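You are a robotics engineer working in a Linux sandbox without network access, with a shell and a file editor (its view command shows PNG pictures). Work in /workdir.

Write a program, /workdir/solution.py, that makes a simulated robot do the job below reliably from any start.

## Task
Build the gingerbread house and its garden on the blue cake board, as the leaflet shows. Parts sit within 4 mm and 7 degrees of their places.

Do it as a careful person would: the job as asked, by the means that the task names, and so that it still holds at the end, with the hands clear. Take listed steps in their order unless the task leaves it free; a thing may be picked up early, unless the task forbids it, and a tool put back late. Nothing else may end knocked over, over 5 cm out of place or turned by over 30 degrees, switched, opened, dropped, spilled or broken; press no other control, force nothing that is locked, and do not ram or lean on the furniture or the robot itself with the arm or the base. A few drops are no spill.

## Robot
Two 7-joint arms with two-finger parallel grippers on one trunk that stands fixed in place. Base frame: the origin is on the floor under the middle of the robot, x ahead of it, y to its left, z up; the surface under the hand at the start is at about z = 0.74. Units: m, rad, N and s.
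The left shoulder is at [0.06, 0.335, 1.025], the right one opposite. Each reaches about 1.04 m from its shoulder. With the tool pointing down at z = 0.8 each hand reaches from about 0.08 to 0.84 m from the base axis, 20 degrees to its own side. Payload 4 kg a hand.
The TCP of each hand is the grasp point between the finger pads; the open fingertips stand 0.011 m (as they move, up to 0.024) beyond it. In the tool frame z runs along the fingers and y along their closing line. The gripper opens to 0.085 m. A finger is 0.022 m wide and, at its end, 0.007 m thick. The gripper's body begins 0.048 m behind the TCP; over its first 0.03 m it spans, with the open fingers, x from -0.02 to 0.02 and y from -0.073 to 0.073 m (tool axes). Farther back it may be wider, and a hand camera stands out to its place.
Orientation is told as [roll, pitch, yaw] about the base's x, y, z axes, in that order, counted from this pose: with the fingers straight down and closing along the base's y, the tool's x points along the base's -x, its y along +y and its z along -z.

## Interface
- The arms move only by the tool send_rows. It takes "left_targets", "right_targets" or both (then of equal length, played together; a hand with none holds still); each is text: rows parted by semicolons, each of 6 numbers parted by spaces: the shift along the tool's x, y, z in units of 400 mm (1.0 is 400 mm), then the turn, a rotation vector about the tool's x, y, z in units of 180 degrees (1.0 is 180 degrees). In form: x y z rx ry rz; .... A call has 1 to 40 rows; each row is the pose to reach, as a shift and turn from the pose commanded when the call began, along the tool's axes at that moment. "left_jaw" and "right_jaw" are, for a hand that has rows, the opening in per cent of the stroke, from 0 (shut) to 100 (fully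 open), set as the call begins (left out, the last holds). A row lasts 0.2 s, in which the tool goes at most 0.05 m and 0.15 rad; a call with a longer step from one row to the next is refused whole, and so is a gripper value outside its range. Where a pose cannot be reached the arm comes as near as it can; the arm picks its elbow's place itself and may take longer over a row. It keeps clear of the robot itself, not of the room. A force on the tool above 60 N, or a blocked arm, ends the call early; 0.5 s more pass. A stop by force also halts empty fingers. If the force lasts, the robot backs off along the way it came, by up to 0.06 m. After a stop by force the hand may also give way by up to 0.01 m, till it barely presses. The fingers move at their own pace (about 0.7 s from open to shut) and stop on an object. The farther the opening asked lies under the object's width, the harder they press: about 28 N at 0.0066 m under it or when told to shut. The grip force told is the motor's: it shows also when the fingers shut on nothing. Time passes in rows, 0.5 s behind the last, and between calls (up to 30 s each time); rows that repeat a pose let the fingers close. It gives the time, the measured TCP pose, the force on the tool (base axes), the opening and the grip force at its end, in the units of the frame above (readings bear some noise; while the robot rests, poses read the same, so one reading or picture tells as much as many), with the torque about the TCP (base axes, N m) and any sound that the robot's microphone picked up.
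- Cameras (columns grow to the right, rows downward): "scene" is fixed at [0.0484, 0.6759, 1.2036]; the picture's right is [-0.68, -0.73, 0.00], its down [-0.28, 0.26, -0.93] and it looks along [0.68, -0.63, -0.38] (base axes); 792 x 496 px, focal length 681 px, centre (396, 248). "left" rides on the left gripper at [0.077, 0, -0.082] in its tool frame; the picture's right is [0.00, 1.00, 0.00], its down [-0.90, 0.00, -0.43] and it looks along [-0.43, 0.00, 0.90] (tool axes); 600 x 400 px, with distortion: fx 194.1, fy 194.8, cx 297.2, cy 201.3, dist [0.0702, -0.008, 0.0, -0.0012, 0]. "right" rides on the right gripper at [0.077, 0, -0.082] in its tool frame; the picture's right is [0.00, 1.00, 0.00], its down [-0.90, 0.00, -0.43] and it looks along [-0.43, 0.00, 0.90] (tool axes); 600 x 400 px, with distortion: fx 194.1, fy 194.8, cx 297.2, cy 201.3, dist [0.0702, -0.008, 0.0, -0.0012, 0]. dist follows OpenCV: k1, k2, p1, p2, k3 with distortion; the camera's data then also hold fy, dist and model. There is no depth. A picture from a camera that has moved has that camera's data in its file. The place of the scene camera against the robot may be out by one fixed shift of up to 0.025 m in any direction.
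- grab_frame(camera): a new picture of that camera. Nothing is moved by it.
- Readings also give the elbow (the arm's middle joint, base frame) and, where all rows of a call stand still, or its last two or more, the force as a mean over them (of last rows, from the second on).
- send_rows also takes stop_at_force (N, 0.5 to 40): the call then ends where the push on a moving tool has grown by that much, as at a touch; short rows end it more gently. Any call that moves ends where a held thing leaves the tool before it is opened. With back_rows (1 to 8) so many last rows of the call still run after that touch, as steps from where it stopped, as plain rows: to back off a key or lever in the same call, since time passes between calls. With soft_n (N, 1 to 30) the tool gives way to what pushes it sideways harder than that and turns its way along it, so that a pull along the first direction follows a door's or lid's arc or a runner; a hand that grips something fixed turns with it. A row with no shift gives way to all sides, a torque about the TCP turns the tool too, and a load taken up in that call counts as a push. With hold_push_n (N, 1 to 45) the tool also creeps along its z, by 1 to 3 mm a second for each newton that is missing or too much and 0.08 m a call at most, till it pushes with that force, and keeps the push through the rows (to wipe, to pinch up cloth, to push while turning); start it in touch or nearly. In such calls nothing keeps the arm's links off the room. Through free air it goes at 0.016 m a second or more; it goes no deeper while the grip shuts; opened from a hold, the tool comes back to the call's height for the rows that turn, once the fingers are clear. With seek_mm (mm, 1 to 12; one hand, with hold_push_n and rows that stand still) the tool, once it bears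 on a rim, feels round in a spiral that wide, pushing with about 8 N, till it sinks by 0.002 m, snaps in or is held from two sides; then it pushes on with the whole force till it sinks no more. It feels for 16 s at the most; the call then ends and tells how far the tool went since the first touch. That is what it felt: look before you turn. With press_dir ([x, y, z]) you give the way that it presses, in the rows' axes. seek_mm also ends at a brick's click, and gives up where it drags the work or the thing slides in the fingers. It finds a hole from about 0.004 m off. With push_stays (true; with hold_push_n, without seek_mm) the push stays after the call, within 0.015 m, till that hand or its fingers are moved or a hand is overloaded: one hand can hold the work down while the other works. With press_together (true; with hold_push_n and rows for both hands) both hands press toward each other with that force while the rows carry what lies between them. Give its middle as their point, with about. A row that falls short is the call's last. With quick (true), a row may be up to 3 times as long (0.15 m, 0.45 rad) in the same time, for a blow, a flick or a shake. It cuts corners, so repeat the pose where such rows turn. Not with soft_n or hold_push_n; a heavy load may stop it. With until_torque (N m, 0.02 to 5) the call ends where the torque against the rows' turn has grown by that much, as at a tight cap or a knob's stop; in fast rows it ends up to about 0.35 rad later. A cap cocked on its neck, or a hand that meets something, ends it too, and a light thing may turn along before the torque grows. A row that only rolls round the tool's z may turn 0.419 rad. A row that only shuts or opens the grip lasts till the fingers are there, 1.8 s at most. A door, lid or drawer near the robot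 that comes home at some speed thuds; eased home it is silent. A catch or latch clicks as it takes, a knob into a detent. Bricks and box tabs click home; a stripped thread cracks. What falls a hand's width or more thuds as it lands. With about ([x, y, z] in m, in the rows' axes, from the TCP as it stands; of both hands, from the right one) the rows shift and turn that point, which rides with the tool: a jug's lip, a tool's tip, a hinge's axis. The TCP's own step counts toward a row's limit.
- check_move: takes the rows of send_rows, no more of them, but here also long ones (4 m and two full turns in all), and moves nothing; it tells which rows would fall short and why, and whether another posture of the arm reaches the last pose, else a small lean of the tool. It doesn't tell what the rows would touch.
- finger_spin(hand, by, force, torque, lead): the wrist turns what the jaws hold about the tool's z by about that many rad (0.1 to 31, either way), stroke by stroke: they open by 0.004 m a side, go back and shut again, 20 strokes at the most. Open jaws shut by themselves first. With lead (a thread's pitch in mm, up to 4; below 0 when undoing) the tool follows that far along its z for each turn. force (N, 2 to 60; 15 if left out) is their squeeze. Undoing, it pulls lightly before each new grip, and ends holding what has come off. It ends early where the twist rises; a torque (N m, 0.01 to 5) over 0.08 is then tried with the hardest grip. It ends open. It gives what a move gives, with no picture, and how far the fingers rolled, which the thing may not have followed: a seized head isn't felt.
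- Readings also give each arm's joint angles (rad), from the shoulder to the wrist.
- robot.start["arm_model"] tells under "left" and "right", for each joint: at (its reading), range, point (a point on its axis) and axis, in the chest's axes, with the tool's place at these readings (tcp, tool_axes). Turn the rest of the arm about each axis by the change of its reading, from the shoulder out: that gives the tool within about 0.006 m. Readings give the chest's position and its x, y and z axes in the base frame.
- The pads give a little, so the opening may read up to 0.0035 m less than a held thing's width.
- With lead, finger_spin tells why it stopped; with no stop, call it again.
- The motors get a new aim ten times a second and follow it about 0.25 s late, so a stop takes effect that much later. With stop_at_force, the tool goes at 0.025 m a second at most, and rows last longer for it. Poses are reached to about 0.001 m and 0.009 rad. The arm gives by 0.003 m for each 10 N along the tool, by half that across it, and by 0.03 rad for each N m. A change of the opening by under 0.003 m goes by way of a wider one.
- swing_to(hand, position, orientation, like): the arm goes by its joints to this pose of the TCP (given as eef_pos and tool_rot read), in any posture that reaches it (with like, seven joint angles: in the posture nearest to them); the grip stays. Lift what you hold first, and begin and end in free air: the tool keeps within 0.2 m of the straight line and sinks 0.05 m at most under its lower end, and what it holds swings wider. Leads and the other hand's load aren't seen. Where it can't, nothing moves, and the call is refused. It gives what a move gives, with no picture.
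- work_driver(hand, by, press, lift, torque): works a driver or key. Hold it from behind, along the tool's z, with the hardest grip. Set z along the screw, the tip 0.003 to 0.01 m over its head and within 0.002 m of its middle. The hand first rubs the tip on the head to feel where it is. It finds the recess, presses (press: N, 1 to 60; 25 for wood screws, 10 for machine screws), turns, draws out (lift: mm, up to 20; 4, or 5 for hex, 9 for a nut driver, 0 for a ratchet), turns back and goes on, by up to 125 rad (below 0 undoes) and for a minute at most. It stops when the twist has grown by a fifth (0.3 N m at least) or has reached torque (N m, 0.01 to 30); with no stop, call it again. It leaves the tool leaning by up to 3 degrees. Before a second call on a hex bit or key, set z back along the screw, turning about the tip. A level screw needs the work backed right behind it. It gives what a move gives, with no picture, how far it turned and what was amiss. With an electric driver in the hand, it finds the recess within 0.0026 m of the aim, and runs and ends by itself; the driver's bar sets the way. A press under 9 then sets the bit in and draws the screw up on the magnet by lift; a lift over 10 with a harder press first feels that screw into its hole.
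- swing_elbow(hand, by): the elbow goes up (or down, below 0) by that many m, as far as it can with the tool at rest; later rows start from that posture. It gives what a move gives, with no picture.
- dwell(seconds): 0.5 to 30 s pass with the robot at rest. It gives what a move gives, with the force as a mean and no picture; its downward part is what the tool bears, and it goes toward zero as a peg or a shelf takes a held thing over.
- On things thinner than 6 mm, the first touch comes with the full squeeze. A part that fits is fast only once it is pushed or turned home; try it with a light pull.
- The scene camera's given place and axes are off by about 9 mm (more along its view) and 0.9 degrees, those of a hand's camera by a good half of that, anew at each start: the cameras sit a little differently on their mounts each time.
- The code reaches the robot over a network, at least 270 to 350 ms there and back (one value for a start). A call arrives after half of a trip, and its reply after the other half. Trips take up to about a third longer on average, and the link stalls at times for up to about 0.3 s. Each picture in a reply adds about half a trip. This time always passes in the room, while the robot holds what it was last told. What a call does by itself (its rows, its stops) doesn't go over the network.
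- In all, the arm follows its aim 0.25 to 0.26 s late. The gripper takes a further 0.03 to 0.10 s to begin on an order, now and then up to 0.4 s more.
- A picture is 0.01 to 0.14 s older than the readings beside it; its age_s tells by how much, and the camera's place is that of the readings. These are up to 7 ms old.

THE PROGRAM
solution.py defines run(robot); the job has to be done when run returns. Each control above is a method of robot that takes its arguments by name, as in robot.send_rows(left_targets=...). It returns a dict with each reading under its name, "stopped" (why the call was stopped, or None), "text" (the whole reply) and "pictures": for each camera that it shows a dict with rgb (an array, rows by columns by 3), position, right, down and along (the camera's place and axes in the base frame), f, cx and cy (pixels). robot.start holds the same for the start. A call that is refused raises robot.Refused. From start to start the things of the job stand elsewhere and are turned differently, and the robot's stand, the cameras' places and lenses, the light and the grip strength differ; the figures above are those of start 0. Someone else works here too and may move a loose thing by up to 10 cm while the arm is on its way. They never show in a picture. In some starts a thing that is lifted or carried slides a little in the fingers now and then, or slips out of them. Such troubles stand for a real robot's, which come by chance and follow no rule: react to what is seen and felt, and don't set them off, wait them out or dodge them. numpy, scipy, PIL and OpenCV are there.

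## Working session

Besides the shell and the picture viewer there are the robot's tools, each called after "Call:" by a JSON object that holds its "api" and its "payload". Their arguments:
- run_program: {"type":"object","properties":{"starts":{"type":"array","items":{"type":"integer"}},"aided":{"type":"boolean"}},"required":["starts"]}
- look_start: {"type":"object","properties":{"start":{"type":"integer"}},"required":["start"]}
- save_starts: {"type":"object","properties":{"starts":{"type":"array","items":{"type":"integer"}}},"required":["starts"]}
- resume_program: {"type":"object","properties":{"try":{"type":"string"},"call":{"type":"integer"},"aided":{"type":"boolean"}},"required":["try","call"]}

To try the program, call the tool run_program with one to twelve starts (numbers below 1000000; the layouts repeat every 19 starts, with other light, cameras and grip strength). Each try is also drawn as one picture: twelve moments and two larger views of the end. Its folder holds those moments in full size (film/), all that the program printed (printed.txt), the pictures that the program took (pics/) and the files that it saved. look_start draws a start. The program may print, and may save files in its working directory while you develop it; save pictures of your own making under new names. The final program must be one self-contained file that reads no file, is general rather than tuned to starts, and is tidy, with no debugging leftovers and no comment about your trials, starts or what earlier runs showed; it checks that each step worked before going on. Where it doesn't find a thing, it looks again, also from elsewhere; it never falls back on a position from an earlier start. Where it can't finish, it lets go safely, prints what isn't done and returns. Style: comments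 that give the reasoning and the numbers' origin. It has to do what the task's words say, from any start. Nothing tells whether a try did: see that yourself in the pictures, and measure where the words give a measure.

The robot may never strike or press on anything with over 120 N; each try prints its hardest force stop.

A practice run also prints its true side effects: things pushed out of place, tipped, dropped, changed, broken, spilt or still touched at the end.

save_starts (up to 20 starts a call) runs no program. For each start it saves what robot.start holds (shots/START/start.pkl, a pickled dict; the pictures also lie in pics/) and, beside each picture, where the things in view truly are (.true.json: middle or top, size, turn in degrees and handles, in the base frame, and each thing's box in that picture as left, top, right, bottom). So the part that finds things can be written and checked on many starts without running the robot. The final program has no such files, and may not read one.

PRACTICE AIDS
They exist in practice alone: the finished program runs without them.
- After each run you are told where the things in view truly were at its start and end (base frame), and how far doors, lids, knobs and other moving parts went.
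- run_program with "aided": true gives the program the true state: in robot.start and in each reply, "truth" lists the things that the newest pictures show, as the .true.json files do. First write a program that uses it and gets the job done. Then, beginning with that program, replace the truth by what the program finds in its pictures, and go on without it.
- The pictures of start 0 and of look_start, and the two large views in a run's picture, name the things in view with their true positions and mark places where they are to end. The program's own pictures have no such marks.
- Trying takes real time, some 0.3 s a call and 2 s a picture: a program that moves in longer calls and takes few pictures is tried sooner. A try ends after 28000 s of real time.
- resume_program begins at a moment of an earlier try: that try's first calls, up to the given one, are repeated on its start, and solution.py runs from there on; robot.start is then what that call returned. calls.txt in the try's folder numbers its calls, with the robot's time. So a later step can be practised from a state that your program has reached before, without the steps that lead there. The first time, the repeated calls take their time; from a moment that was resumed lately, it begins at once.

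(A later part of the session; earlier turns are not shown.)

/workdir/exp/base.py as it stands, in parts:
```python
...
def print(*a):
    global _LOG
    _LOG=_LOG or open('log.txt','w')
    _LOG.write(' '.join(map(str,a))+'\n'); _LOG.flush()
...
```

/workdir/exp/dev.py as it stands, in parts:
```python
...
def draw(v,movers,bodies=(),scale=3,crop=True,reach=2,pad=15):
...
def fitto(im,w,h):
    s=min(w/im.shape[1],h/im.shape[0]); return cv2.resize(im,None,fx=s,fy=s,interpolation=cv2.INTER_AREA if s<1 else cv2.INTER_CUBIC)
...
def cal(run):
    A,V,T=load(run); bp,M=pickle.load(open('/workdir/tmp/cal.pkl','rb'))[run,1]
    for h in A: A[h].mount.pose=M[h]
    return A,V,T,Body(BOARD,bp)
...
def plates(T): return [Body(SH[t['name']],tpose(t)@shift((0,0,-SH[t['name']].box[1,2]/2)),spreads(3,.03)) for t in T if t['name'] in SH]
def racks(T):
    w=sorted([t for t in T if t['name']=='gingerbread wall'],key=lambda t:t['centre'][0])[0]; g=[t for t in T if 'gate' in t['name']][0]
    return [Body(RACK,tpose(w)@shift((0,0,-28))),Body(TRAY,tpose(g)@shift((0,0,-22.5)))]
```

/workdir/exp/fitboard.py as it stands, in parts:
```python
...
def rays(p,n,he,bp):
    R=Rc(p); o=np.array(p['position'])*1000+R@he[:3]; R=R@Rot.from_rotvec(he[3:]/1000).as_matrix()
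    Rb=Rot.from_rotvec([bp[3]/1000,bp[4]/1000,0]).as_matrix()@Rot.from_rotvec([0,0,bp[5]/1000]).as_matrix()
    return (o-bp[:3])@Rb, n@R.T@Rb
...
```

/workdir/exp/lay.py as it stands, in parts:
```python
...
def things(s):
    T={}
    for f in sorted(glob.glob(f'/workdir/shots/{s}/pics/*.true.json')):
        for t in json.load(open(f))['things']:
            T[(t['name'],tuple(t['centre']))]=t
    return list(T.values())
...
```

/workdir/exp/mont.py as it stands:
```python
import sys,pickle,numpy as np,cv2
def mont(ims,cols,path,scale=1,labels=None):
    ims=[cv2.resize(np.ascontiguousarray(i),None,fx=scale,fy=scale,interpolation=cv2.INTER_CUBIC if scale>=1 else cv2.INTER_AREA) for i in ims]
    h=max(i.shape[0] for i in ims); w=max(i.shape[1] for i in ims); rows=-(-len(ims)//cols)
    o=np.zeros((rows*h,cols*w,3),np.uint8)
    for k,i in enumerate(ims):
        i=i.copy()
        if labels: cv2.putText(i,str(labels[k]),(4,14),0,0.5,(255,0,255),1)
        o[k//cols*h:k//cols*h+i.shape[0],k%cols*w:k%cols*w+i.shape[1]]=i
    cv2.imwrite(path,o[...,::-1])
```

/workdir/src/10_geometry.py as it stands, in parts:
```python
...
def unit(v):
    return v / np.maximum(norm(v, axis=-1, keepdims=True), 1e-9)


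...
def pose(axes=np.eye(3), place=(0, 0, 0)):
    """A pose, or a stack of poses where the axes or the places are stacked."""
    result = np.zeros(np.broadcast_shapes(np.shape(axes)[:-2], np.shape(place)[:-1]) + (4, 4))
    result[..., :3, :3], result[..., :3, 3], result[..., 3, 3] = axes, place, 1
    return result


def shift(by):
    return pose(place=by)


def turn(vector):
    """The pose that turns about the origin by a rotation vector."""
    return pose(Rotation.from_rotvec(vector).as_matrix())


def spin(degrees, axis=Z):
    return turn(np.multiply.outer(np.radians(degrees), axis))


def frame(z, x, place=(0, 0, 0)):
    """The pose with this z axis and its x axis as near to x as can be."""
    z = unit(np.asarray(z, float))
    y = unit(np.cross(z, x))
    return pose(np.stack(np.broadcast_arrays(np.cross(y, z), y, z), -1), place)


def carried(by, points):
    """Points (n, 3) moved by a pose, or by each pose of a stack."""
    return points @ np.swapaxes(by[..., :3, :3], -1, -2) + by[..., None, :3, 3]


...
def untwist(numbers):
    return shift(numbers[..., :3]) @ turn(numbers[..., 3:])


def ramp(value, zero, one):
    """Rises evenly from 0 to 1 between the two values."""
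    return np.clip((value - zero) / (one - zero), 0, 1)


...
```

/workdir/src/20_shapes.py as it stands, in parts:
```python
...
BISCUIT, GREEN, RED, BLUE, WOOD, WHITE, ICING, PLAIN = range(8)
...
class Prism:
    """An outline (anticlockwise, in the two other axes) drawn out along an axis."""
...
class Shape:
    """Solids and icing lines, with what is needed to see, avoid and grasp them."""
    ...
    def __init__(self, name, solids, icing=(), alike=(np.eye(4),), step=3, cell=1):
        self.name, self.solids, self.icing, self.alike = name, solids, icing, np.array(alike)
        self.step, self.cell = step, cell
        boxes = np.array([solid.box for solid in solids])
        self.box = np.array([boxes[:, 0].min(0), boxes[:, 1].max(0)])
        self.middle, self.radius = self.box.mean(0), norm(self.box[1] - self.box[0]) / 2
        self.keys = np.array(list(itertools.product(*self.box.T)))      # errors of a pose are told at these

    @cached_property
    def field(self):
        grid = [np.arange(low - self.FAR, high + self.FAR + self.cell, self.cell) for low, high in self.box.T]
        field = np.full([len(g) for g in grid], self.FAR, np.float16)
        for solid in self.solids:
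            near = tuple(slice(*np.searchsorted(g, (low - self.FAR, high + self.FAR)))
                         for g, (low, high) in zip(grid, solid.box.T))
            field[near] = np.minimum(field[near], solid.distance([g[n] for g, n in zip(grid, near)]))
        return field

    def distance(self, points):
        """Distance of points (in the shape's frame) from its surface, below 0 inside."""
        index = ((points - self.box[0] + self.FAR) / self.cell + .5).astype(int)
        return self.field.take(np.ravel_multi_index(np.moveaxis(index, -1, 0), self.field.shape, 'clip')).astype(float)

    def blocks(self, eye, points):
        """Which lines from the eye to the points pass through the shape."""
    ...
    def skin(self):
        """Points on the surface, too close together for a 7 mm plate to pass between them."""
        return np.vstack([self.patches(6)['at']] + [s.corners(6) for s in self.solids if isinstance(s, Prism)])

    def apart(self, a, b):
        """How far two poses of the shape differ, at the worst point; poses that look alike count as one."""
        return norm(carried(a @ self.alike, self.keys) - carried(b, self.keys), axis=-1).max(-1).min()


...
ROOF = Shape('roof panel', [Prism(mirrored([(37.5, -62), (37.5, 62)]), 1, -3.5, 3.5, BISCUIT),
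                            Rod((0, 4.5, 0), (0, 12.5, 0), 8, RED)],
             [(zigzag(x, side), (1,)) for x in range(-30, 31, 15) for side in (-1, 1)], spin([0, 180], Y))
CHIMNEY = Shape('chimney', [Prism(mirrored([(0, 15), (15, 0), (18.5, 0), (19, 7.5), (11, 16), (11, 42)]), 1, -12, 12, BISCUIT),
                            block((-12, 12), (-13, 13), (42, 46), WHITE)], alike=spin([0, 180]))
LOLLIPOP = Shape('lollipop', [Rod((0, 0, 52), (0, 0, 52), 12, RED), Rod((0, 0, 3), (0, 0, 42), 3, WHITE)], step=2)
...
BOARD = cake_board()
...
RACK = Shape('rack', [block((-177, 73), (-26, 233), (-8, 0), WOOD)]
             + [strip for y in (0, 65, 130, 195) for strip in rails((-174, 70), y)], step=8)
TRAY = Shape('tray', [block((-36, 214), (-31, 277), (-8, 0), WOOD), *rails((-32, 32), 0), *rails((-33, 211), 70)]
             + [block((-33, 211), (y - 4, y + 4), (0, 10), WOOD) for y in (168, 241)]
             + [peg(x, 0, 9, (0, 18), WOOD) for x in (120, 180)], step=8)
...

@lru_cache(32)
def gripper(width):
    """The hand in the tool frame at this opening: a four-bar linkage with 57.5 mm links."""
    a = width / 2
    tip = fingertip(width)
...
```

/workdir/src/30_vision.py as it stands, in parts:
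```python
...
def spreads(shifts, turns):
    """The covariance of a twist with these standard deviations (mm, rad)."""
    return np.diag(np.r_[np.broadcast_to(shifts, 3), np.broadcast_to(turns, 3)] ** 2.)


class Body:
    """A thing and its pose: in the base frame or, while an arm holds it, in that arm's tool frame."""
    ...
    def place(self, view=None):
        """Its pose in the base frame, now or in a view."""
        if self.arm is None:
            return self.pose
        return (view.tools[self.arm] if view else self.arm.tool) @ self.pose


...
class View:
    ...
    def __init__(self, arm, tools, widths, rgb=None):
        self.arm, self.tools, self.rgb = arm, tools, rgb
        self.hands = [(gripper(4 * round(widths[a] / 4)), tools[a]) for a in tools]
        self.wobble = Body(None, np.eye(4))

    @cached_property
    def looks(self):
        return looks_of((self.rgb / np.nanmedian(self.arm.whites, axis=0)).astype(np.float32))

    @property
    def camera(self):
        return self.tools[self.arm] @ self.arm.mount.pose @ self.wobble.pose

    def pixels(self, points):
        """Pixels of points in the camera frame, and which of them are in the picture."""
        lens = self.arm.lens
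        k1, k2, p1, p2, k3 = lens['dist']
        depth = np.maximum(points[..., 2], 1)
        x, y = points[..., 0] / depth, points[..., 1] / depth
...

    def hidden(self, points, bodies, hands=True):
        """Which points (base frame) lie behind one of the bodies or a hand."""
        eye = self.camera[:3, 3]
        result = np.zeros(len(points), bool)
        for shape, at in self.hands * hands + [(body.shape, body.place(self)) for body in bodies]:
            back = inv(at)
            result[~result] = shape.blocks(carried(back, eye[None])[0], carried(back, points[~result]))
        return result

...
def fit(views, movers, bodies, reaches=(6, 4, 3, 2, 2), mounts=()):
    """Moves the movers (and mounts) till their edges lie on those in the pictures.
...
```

View /workdir/tmp/a.png

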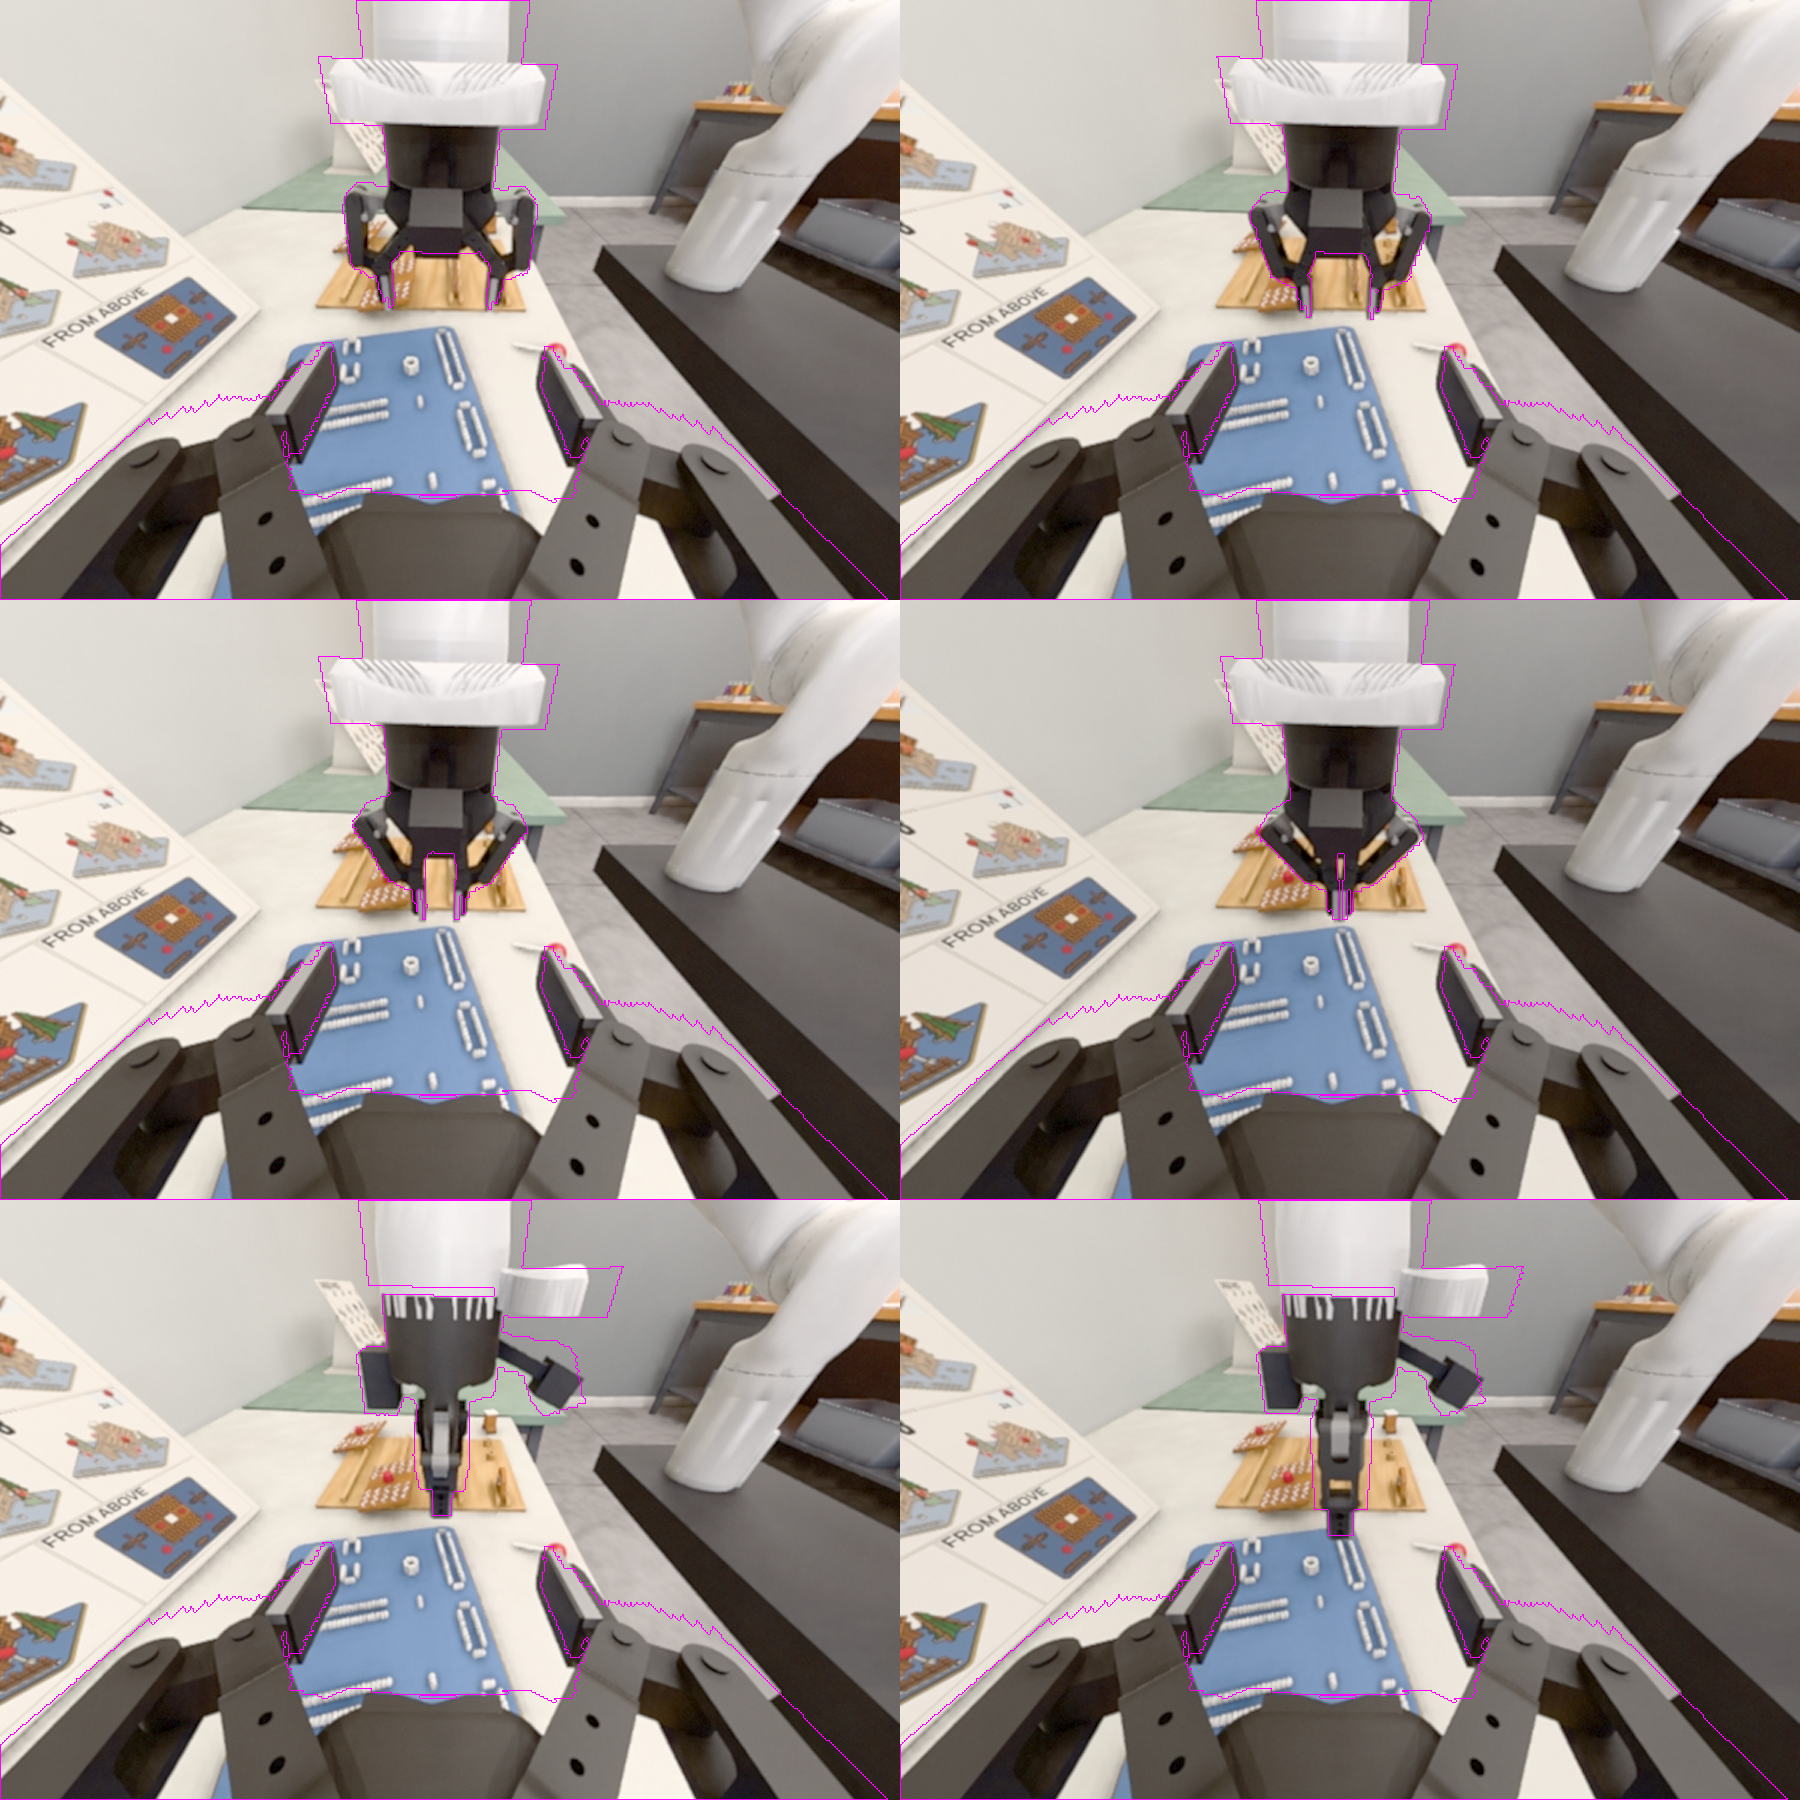

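```bash
cd /workdir
python - <<'E'
p='src/30_vision.py'; s=open(p).read()
s=s.replace("""        self.wobble = Body(None, np.eye(4))
""","""        self.wobble, self.covers = Body(None, np.eye(4)), {}
""")
s=s.replace("""    def hidden(self, points""","""    def rays(self, pixels):
        \"\"\"The lines of sight of pixels, as unit vectors in the base frame.\"\"\"
        lens = self.arm.lens
        matrix = np.array([(lens['f'], 0, lens['cx']), (0, lens['fy'], lens['cy']), (0, 0, 1)])
        flat = cv2.undistortPoints(np.array(pixels, float).reshape(-1, 1, 2), matrix, np.array(lens['dist']))[:, 0]
        return unit(np.c_[flat, np.ones(len(flat))]) @ self.camera[:3, :3].T

    def evidence(self, bodies):
        \"\"\"For each look, how far each pixel speaks for it (1) or against it (-1), and which pixels count.

        Those that a hand or a known thing may cover do not count.
        \"\"\"
        rows, columns = self.rgb.shape[:2]
        grid = np.mgrid[1.5:columns:4, 1.5:rows:4].T
        eye, far = self.camera[:3, 3], None
        covered = np.zeros(grid.shape[:2], np.uint8)
        for shape, at in self.hands + [(body.shape, body.place(self)) for body in bodies if body.shape not in BASES]:
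            if (shape, at.tobytes()) not in self.covers:
                far = eye + 1200 * self.rays(grid) if far is None else far
                self.covers[shape, at.tobytes()] = shape.blocks(carried(inv(at), eye[None])[0], carried(inv(at), far))
            covered |= self.covers[shape, at.tobytes()].reshape(covered.shape)
        covered = cv2.dilate(cv2.resize(covered, (columns, rows), interpolation=cv2.INTER_NEAREST), np.ones((5, 5)))
        return (covered == 0) & (self.rgb.max(-1) > 40)

    def hidden(self, points""")
open(p,'w').write(s)
p='src/20_shapes.py'; s=open(p).read()
s=s.replace("""

@lru_cache(32)
def gripper""","""BASES = [BOARD, RACK, TRAY]
# The leaflet: a card 410 mm wide that leans back at 63 degrees; the origin is the middle of its foot.
LEAFLET = Shape('leaflet', [Prism([(0, 0), (200, 0), (135, 265)], 1, -215, 215)], cell=3)


@lru_cache(32)
def gripper""")
open(p,'w').write(s)
E
cat > exp/l1.py <<'E'
from dev import *
sift=cv2.SIFT_create()
for run in ['007_start%d'%k for k in (1,2,3,6,7,13,16,17)]:
    A,V,T,board=cal(run); t=time.time()
    V=[v for v in V if 'close' not in v.tag]
    F=[]
    for v in V:
        k,d=sift.detectAndCompute(cv2.cvtColor(v.rgb,cv2.COLOR_RGB2GRAY),None)
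        r=v.rays([p.pt for p in k]); F.append((v.camera[:3,3],r,d))
    P=[]
    for (a,r,d),(b,s,e) in itertools.combinations(F,2):
        if norm(a-b)<100: continue
        m=np.array([(x.queryIdx,x.trainIdx) for x,y in cv2.BFMatcher().knnMatch(d,e,2) if x.distance<.8*y.distance]).reshape(-1,2).astype(int)
        r_,s_=r[m[:,0]],s[m[:,1]]; n=np.cross(r_,s_); nn=dot(n,n)+1e-9
        ta=dot(np.cross(b-a,s_),n)/nn; tb=dot(np.cross(b-a,r_),n)/nn
        p=a+ta[:,None]*r_; q=b+tb[:,None]*s_
        ok=(norm(p-q,axis=1)<4)&(ta>100)&(tb>100)&(nn>.03)&(p[:,2]>760)&(p[:,2]<1030)&(p[:,0]>600)&(p[:,0]<1300)&(abs(p[:,1])<700)
        P.append(((p+q)/2)[ok])
    P=np.vstack(P); best=(0,)
    for _ in range(3000):
        a,b,c=P[RANDOM.choice(len(P),3)]; n=unit(np.cross(b-a,c-a)); n=n*np.sign(n[2])
        if not .3<n[2]<.65: continue
        i=abs((P-a)@n)<3
        if i.sum()>best[0]: best=(i.sum(),i)
    Q=P[best[1]]; c=Q.mean(0); n=np.linalg.svd(Q-c)[2][2]; n*=np.sign(n[2]); h=unit(np.cross(n,Z)); s=np.sort((Q-c)@h); up=np.cross(h,n); foot=c+up*(740-c[2])/up[2]+h*(s[0]+s[-1])/2
    print(run,len(P),best[0],'slope',np.degrees(np.arccos(n[2])).round(1),'yaw',np.degrees(np.arctan2(-n[1],-n[0])).round(1),'span',s[[0,1,2,-3,-2,-1]].round(),'z',Q[:,2].min().round(),Q[:,2].max().round(),'foot',foot.round(),'board',board.pose[:3,3].round(),round(time.time()-t,1))
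E
cd exp; python l1.py
```

```text
007_start1 924 594 slope 60.0 yaw 3.7 span [-188. -183. -182.  143.  143.  146.] z 760.0 940.0 foot [750. 182. 740.] board [595. 118. 753.] 5.9
007_start2 407 178 slope 59.6 yaw 6.1 span [-255. -254. -254.  121.  121.  123.] z 762.0 880.0 foot [896. 151. 740.] board [709.  74. 754.] 4.7
007_start3 390 271 slope 59.8 yaw -7.0 span [-252. -244. -243.  127.  127.  127.] z 761.0 944.0 foot [764.  11. 740.] board [521.  20. 753.] 4.8
007_start6 625 468 slope 59.9 yaw 0.4 span [-231. -217. -217.  147.  147.  148.] z 760.0 949.0 foot [742. 115. 740.] board [564. 102. 753.] 6.1
007_start7 505 365 slope 59.7 yaw -3.5 span [-285. -277. -277.  111.  113.  117.] z 760.0 939.0 foot [739.  -9. 740.] board [542.  42. 753.] 5.3
007_start13 497 351 slope 59.9 yaw -9.7 span [-228. -223. -221.  155.  156.  161.] z 760.0 968.0 foot [814. 131. 740.] board [571.  89. 753.] 6.0
007_start16 675 331 slope 59.7 yaw 10.2 span [-245. -245. -232.  110.  116.  116.] z 760.0 901.0 foot [868. 129. 740.] board [648. 161. 754.] 6.0
007_start17 700 356 slope 60.0 yaw 1.8 span [-270. -255. -238.   96.   96.  104.] z 760.0 906.0 foot [916.  37. 740.] board [729. 102. 753.] 4.9
```

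```bash
cd /workdir; python - <<'E'
p='src/20_shapes.py'; s=open(p).read()
s=s.replace("""# The leaflet: a card 410 mm wide that leans back at 63 degrees; the origin is the middle of its foot.
LEAFLET = Shape('leaflet', [Prism([(0, 0), (200, 0), (135, 265)], 1, -215, 215)], cell=3)""","""# The leaflet: a card of size A3 that leans back at 60 degrees; the origin is the middle of its foot.
LEAFLET = Shape('leaflet', [Prism([(0, 0), (230, 0), (152, 263)], 1, -220, 220)], cell=3)""")
open(p,'w').write(s)
p='src/30_vision.py'; s=open(p).read()
s=s.replace('''    def evidence(self, bodies):
        """For each look, how far each pixel speaks for it (1) or against it (-1), and which pixels count.

        Those that a hand or a known thing may cover do not count.
        """
''','''    def unexplained(self, bodies):
        """The pixels that neither a hand nor one of the bodies covers; the board and racks cover nothing."""
''')
s=s.replace('''    @property
    def camera(self):''','''    @cached_property
    def features(self):
        points, marks = cv2.SIFT_create().detectAndCompute(cv2.cvtColor(self.rgb, cv2.COLOR_RGB2GRAY), None)
        return np.array([point.pt for point in points]), marks

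    @property
    def camera(self):''')
open(p,'w').write(s)
E
cat > src/40_search.py <<'E'

# -------------------------------------------------------------------------------------- search

def find_leaflet(views, table):
    """The leaflet's pose, from features of its print that two pictures share; None if too few do."""
    points = [np.zeros((0, 3))]
    for one, other in itertools.combinations(views, 2):
        pairs = cv2.BFMatcher().knnMatch(one.features[1], other.features[1], 2)
        pairs = np.array([(a.queryIdx, a.trainIdx) for a, b in pairs if a.distance < .8 * b.distance])
        if len(pairs):
            eyes = one.camera[:3, 3], other.camera[:3, 3]
            rays = one.rays(one.features[0][pairs[:, 0]]), other.rays(other.features[0][pairs[:, 1]])
            across = np.cross(*rays)
            depths = [dot(np.cross(eyes[1] - eyes[0], ray), across) / (dot(across, across) + 1e-9) for ray in rays[::-1]]
            a, b = (eye + depth[:, None] * ray for eye, depth, ray in zip(eyes, depths, rays))
            points.append((a + b)[(norm(a - b, axis=1) < 12) & (norm(across, axis=1) > .2) & (depths[0] > 100)] / 2)
    points = np.vstack(points) - table * Z
    points = points[(points[:, 2] > 25) & (points[:, 2] < 260) & (norm(points, axis=1) < 1300)]
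    if len(points) < 40:
        return None
    # Slid down a slope of 60 degrees, the card's points fall on the line of its foot.
    turns = spin(np.arange(-45, 45, .5))
    local = carried(inv(turns), points)
    feet = local[..., 0] - local[..., 2] / np.tan(np.radians(60))
    levels = np.arange(500, 1200, 2)
    votes = [np.convolve(np.histogram(foot, levels)[0], np.hanning(11), 'same') for foot in feet]
    way, level = np.unravel_index(np.argmax(votes), np.shape(votes))
    on = np.abs(feet[way] - levels[level]) < 10
    ends = np.sort(local[way, on, 1])[[1, -2]] if on.sum() > 30 else (0, 0)
    # The print is 385 mm wide; most of it must have been seen for its middle to be known.
    return turns[way] @ shift((np.median(feet[way, on]), np.mean(ends), table)) if 340 < np.ptp(ends) < 430 else None


# How far a pixel of each look (columns) speaks for a surface (rows). At a half it says nothing
# either way: icing lies on biscuit, and parts stand on the board and the racks.
LIKE = np.array([[1, 0, .5, 0, 0, 0, .6], [.5, 1, 0, 0, 0, 0, 0], [0, 0, 1, 0, 0, 0, .5], [.5, .5, .5, 1, 0, 0, .3],
                 [.7, .5, .5, 0, 1, 0, .3], [0, 0, 0, 0, 0, .55, .45], [.4, 0, 0, 0, 0, 0, .6], [0] * 7], np.float32)


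class Witness:
    """Judges poses of a shape by the colours that the pictures have where it would be."""

    def __init__(self, shape, views, bodies, holder=None):
        self.shape, self.views = shape, views
        self.eyes = [inv(view.camera) @ (view.tools[holder] if holder else np.eye(4)) for view in views]
        self.free = [view.unexplained(bodies) for view in views]

    def judge(self, poses, count):
        """For each pose the area (square pixels) that speaks for it less that against it, and all its area."""
        for step in (2, 3, 4, 6, 9, 13, 20):
            patches = self.shape.patches(step)
            if len(patches['at']) < 2 * count:
                break
        patches = {name: column[patches['look'] != PLAIN] for name, column in patches.items()}
        gain, shown = np.zeros((2, len(poses)))
        for view, eye, free in zip(self.views, self.eyes, self.free):
            into = (eye @ poses).astype(np.float32)
            seen = carried(into, patches['at'].astype(np.float32))
            facing = -dot(seen, patches['normal'] @ np.swapaxes(into[:, :3, :3], 1, 2))
            pixels, inside = view.pixels(seen)
            which, patch = np.nonzero(inside & (facing > 0))
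            u, v = (pixels[which, patch].T + .5).astype(int)
            area = (free[v, u] * patches['area'][patch] * facing[which, patch] * view.arm.lens['f'] ** 2
                    / norm(seen[which, patch], axis=1) ** 3)
            like = np.minimum(dot(view.looks[:PLAIN, v, u].T, LIKE[patches['look'][patch]]) / 255, 1)
            gain += np.bincount(which, area * (2 * like - 1), len(poses))
            shown += np.bincount(which, area, len(poses))
        return gain, shown

    def spots(self, look, points):
        """Those of the points that have this look in all pictures that show them, and in two at least."""
        votes, seen = np.zeros((2, len(points)))
        for view, eye, free in zip(self.views, self.eyes, self.free):
            pixels, inside = view.pixels(carried(eye, points))
            u, v = (pixels[inside].T + .5).astype(int)
            votes[inside] += free[v, u] * cv2.dilate(view.looks[look], np.ones((5, 5)))[v, u] / 255
            seen[inside] += free[v, u]
        return points[(votes > 1.5) & (votes > .7 * seen)]

    def climb(self, poses, table, flat=False, keep=60):
        """Improves the best of the poses by ever smaller random steps; returns them, the best first."""
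        def score(tried, count):
            gain = self.judge(tried, count)[0]
            sunk = table - 3 - carried(tried, self.shape.skin[::5])[..., 2].min(1)
            return gain - np.abs(gain) * ramp(sunk, 0, 10) * (not flat)

        middle = shift(self.shape.middle)
        poses = poses[np.argsort(-score(poses, 50))[:keep]]
        for size in np.geomspace(.3, .02, 14):
            steps = RANDOM.normal(size=(len(poses), 600 // keep, 6)) * size * np.repeat((.6 * self.shape.radius, 1), 3)
            steps *= (RANDOM.random(steps.shape) < .6) * ((1, 1, 0, 0, 0, 1) if flat else 1)
            steps[:, 0] = 0
            tried = poses[:, None] @ middle @ untwist(steps.reshape(-1, 6)).reshape(len(poses), -1, 4, 4) @ inv(middle)
            scores = score(tried.reshape(-1, 4, 4), 60 if size > .1 else 200).reshape(len(poses), -1)
            poses = tried[np.arange(len(poses)), scores.argmax(1)][np.argsort(-scores.max(1))]
            keep = max(8, round(keep * .8))
            poses = poses[:keep]
        return poses


def guesses(shape, look, spots, count):
    """Random poses that put a patch of this look on one of the spots: upright, lying, or any way."""
    rests = np.array([np.eye(4), spin(90, X), spin(-90, X), spin(90, Y)])[RANDOM.integers(4, size=count)]
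    leans = turn(RANDOM.normal(size=(count, 3)) * RANDOM.choice((.02, .2, 1), (count, 1)))
    turns = spin(RANDOM.uniform(0, 360, count)) @ (np.eye(4) if shape in BASES else leans @ rests)
    patches = shape.patches(6)
    anchors = RANDOM.choice(patches['at'][patches['look'] == look], count)
    return shift(RANDOM.choice(spots, count)) @ turns @ shift(-anchors)


def search(shape, views, bodies, table, low, high):
    """Looks for a thing between two corners; returns it as a body, or None."""
    flat = shape in BASES
    look = RED if shape in (ROOF, LOLLIPOP) else shape.solids[0].face
    witness = Witness(shape, views, bodies)
    levels = [table - shape.box[0, 2]] if flat else np.arange(low[2], high[2], 7)
    spots = witness.spots(look, np.stack(np.meshgrid(*map(np.arange, low[:2], high[:2], (7, 7)), levels), -1).reshape(-1, 3))
    if not len(spots):
        return None
    poses = guesses(shape, look, spots, 3000)
    if flat:
        poses[:, 2, 3] = levels[0]
    poses = witness.climb(poses, table, flat)
    return witness, poses
E
cat > exp/s1.py <<'E'
from dev import *
import lay
ims=[]
for k in map(int,sys.argv[1:]):
    A,V,T,board=cal('007_start%d'%k); T=lay.things(k)
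    V=[v for v in V if 'close' not in v.tag]; S=[v for v in V if v.tag=='survey']
    t=time.time(); L=find_leaflet(V[::2]+V[21:],740); print(k,'leaf',None if L is None else L[:3,3],round(time.time()-t,1))
    B=[Body(LEAFLET,L)] if L is not None else []
    for sh in (BOARD,RACK,TRAY,ROOF,ROOF,LOLLIPOP,LOLLIPOP,CHIMNEY):
        t=time.time()
        if sh is ROOF and len(B)<6: B+=plates(T)
        r=search(sh,S,B,740,(300,-650,744),(1000,700,790))
        if r is None: print(sh.name,'none'); continue
        w,P=r; g,s=w.judge(P,300); t1=time.time()-t
        b=Body(sh,P[0],spreads(4,.1) if sh not in BASES else spreads((8,8,1),(.002,.002,.05))); f=fit(S,[b],B,(5,4,3,2,2)); B.append(b)
        c=carried(b.pose,np.array([[0,0,52 if sh is LOLLIPOP else 0.]]))[0]
        tt=[np.array(x['centre'])*1000 for x in T if sh.name.split()[0] in x['name']]
        print(' ',sh.name,c.round(),'err',min([(c-x).round() for x in tt],key=norm) if tt else '','z',b.pose[:3,2],'ratio',(g/s)[[0,-1]],s[0].round(),'moved %.0f spread %.0f'%(sh.apart(P[0],b.pose),sh.apart(P[0],P[3])),'fit',np.array(f[0]),'t %.1f %.1f'%(t1,time.time()-t))
    ims+=[fitto(draw(V[j],B[1:],B,2),600,450) for j in (1,12,17)]
mont(ims,3,'../tmp/a.png')
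E
cd exp; python s1.py 1 2 3
```

```text
1 leaf None 1.9
  cake board [595. 118. 753.] err [-0.  1.  1.] z [-0. -0.  1.] ratio [0.83 0.83] 70231.0 moved 2 spread 1 fit [4617.      0.88] t 30.1 30.5
  rack [ 606. -332.  749.] err  z [-0.  0.  1.] ratio [0.87 0.87] 90161.0 moved 4 spread 261 fit [4382.      0.14] t 17.6 18.1
  tray [ 702. -302.  749.] err  z [ 0. -0.  1.] ratio [0.84 0.84] 95181.0 moved 5 spread 4 fit [2963.      0.23] t 17.9 18.3
  roof panel [ 734. -251.  755.] err [ 2.  2. -8.] z [-0.95 -0.27  0.17] ratio [0.82 0.8 ] 14385.0 moved 6 spread 3 fit [2542.      0.47] t 8.1 8.6
  roof panel [ 637. -160.  762.] err [-0.  1. -8.] z [-0.99 -0.15 -0.  ] ratio [0.85 0.84] 13154.0 moved 3 spread 3 fit [2159.     0.8] t 6.0 6.5
  lollipop [ 571. -249.  760.] err [-17.  10.   0.] z [-0.88  0.48 -0.05] ratio [0.7  0.69] 1190.0 moved 1 spread 1 fit [952.     0.93] t 4.5 5.2
  lollipop [ 574. -329.  761.] err [ 14. -14.   5.] z [ 0.67 -0.73  0.15] ratio [0.75 0.74] 1023.0 moved 1 spread 2 fit [822.     0.92] t 5.6 6.3
  chimney [ 560. -379.  752.] err  z [ 0.29 -0.96  0.06] ratio [0.77 0.56] 1992.0 moved 3 spread 20 fit [527.     0.74] t 5.6 6.1
2 leaf None 1.5
  cake board [709.  75. 754.] err [-1.  1.  2.] z [-0. -0.  1.] ratio [0.86 0.85] 53604.0 moved 2 spread 1 fit [3843.      0.86] t 27.0 27.4
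  rack [ 698. -341.  746.] err  z [ 0.   -0.01  1.  ] ratio [0.89 0.89] 94314.0 moved 3 spread 0 fit [4877.      0.13] t 19.5 19.9
  tray [ 795. -312.  750.] err  z [-0. -0.  1.] ratio [0.85 0.85] 96299.0 moved 8 spread 7 fit [3376.      0.25] t 16.7 17.3
  roof panel [ 789. -295.  762.] err [ 0.  0. -8.] z [ 0.65  0.76 -0.  ] ratio [0.82 0.8 ] 13877.0 moved 5 spread 6 fit [2639.      0.81] t 8.6 9.5
  roof panel [ 714. -152.  762.] err [-0.  0. -8.] z [-0.83  0.56  0.  ] ratio [0.81 0.8 ] 11912.0 moved 4 spread 7 fit [2314.      0.81] t 7.5 8.3
  lollipop [ 560. -156.  760.] err [-8. 19.  4.] z [-0.35  0.93  0.12] ratio [0.74 0.48] 900.0 moved 2 spread 2 fit [838.     0.89] t 4.6 5.1
  lollipop [ 899. -141.  755.] err [-9. 20.  7.] z [-0.39  0.9   0.19] ratio [0.51 0.49] 292.0 moved 3 spread 19 fit [348.     0.74] t 4.0 4.4
  chimney [930.  15. 780.] err  z [0.76 0.07 0.64] ratio [0.81 0.75] 948.0 moved 3 spread 12 fit [240.    0.4] t 4.9 5.4
3 leaf None 1.8
  cake board [521.  20. 753.] err [-0.  0.  1.] z [-0. -0.  1.] ratio [0.81 0.8 ] 68997.0 moved 2 spread 0 fit [4958.      0.86] t 28.2 28.6
  rack [ 494. -226.  749.] err  z [ 0.   -0.01  1.  ] ratio [0.93 0.93] 96920.0 moved 3 spread 4 fit [4645.     0.1] t 18.6 19.1
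  tray [ 397. -254.  748.] err  z [0. 0. 1.] ratio [0.94 0.93] 100961.0 moved 12 spread 1 fit [3079.      0.28] t 16.2 16.6
  roof panel [ 614. -166.  757.] err [ 1. -3. -6.] z [ 0.97 -0.22 -0.  ] ratio [0.8  0.82] 12666.0 moved 3 spread 380 fit [2317.      0.57] t 6.3 6.9
  roof panel [ 641. -469.  756.] err [ 1. -0. -8.] z [ 0.29 -0.93 -0.21] ratio [0.82 0.81] 12000.0 moved 11 spread 5 fit [1779.      0.51] t 6.5 7.0
  lollipop [ 522. -371.  760.] err [  4. -20.   4.] z [ 0.27 -0.95  0.14] ratio [0.78 0.56] 1135.0 moved 3 spread 197 fit [924.     0.98] t 4.5 5.0
  lollipop [ 351. -321.  752.] err [-21.  -2.   0.] z [ 0.52 -0.81  0.28] ratio [0.57 0.55] 892.0 moved 11 spread 20 fit [956.     0.63] t 4.9 5.4
  chimney [ 695. -281.  745.] err  z [ 0.15 -0.18  0.97] ratio [0.56 0.66] 2574.0 moved 2 spread 205 fit [698.     0.73] t 5.1 5.6
```

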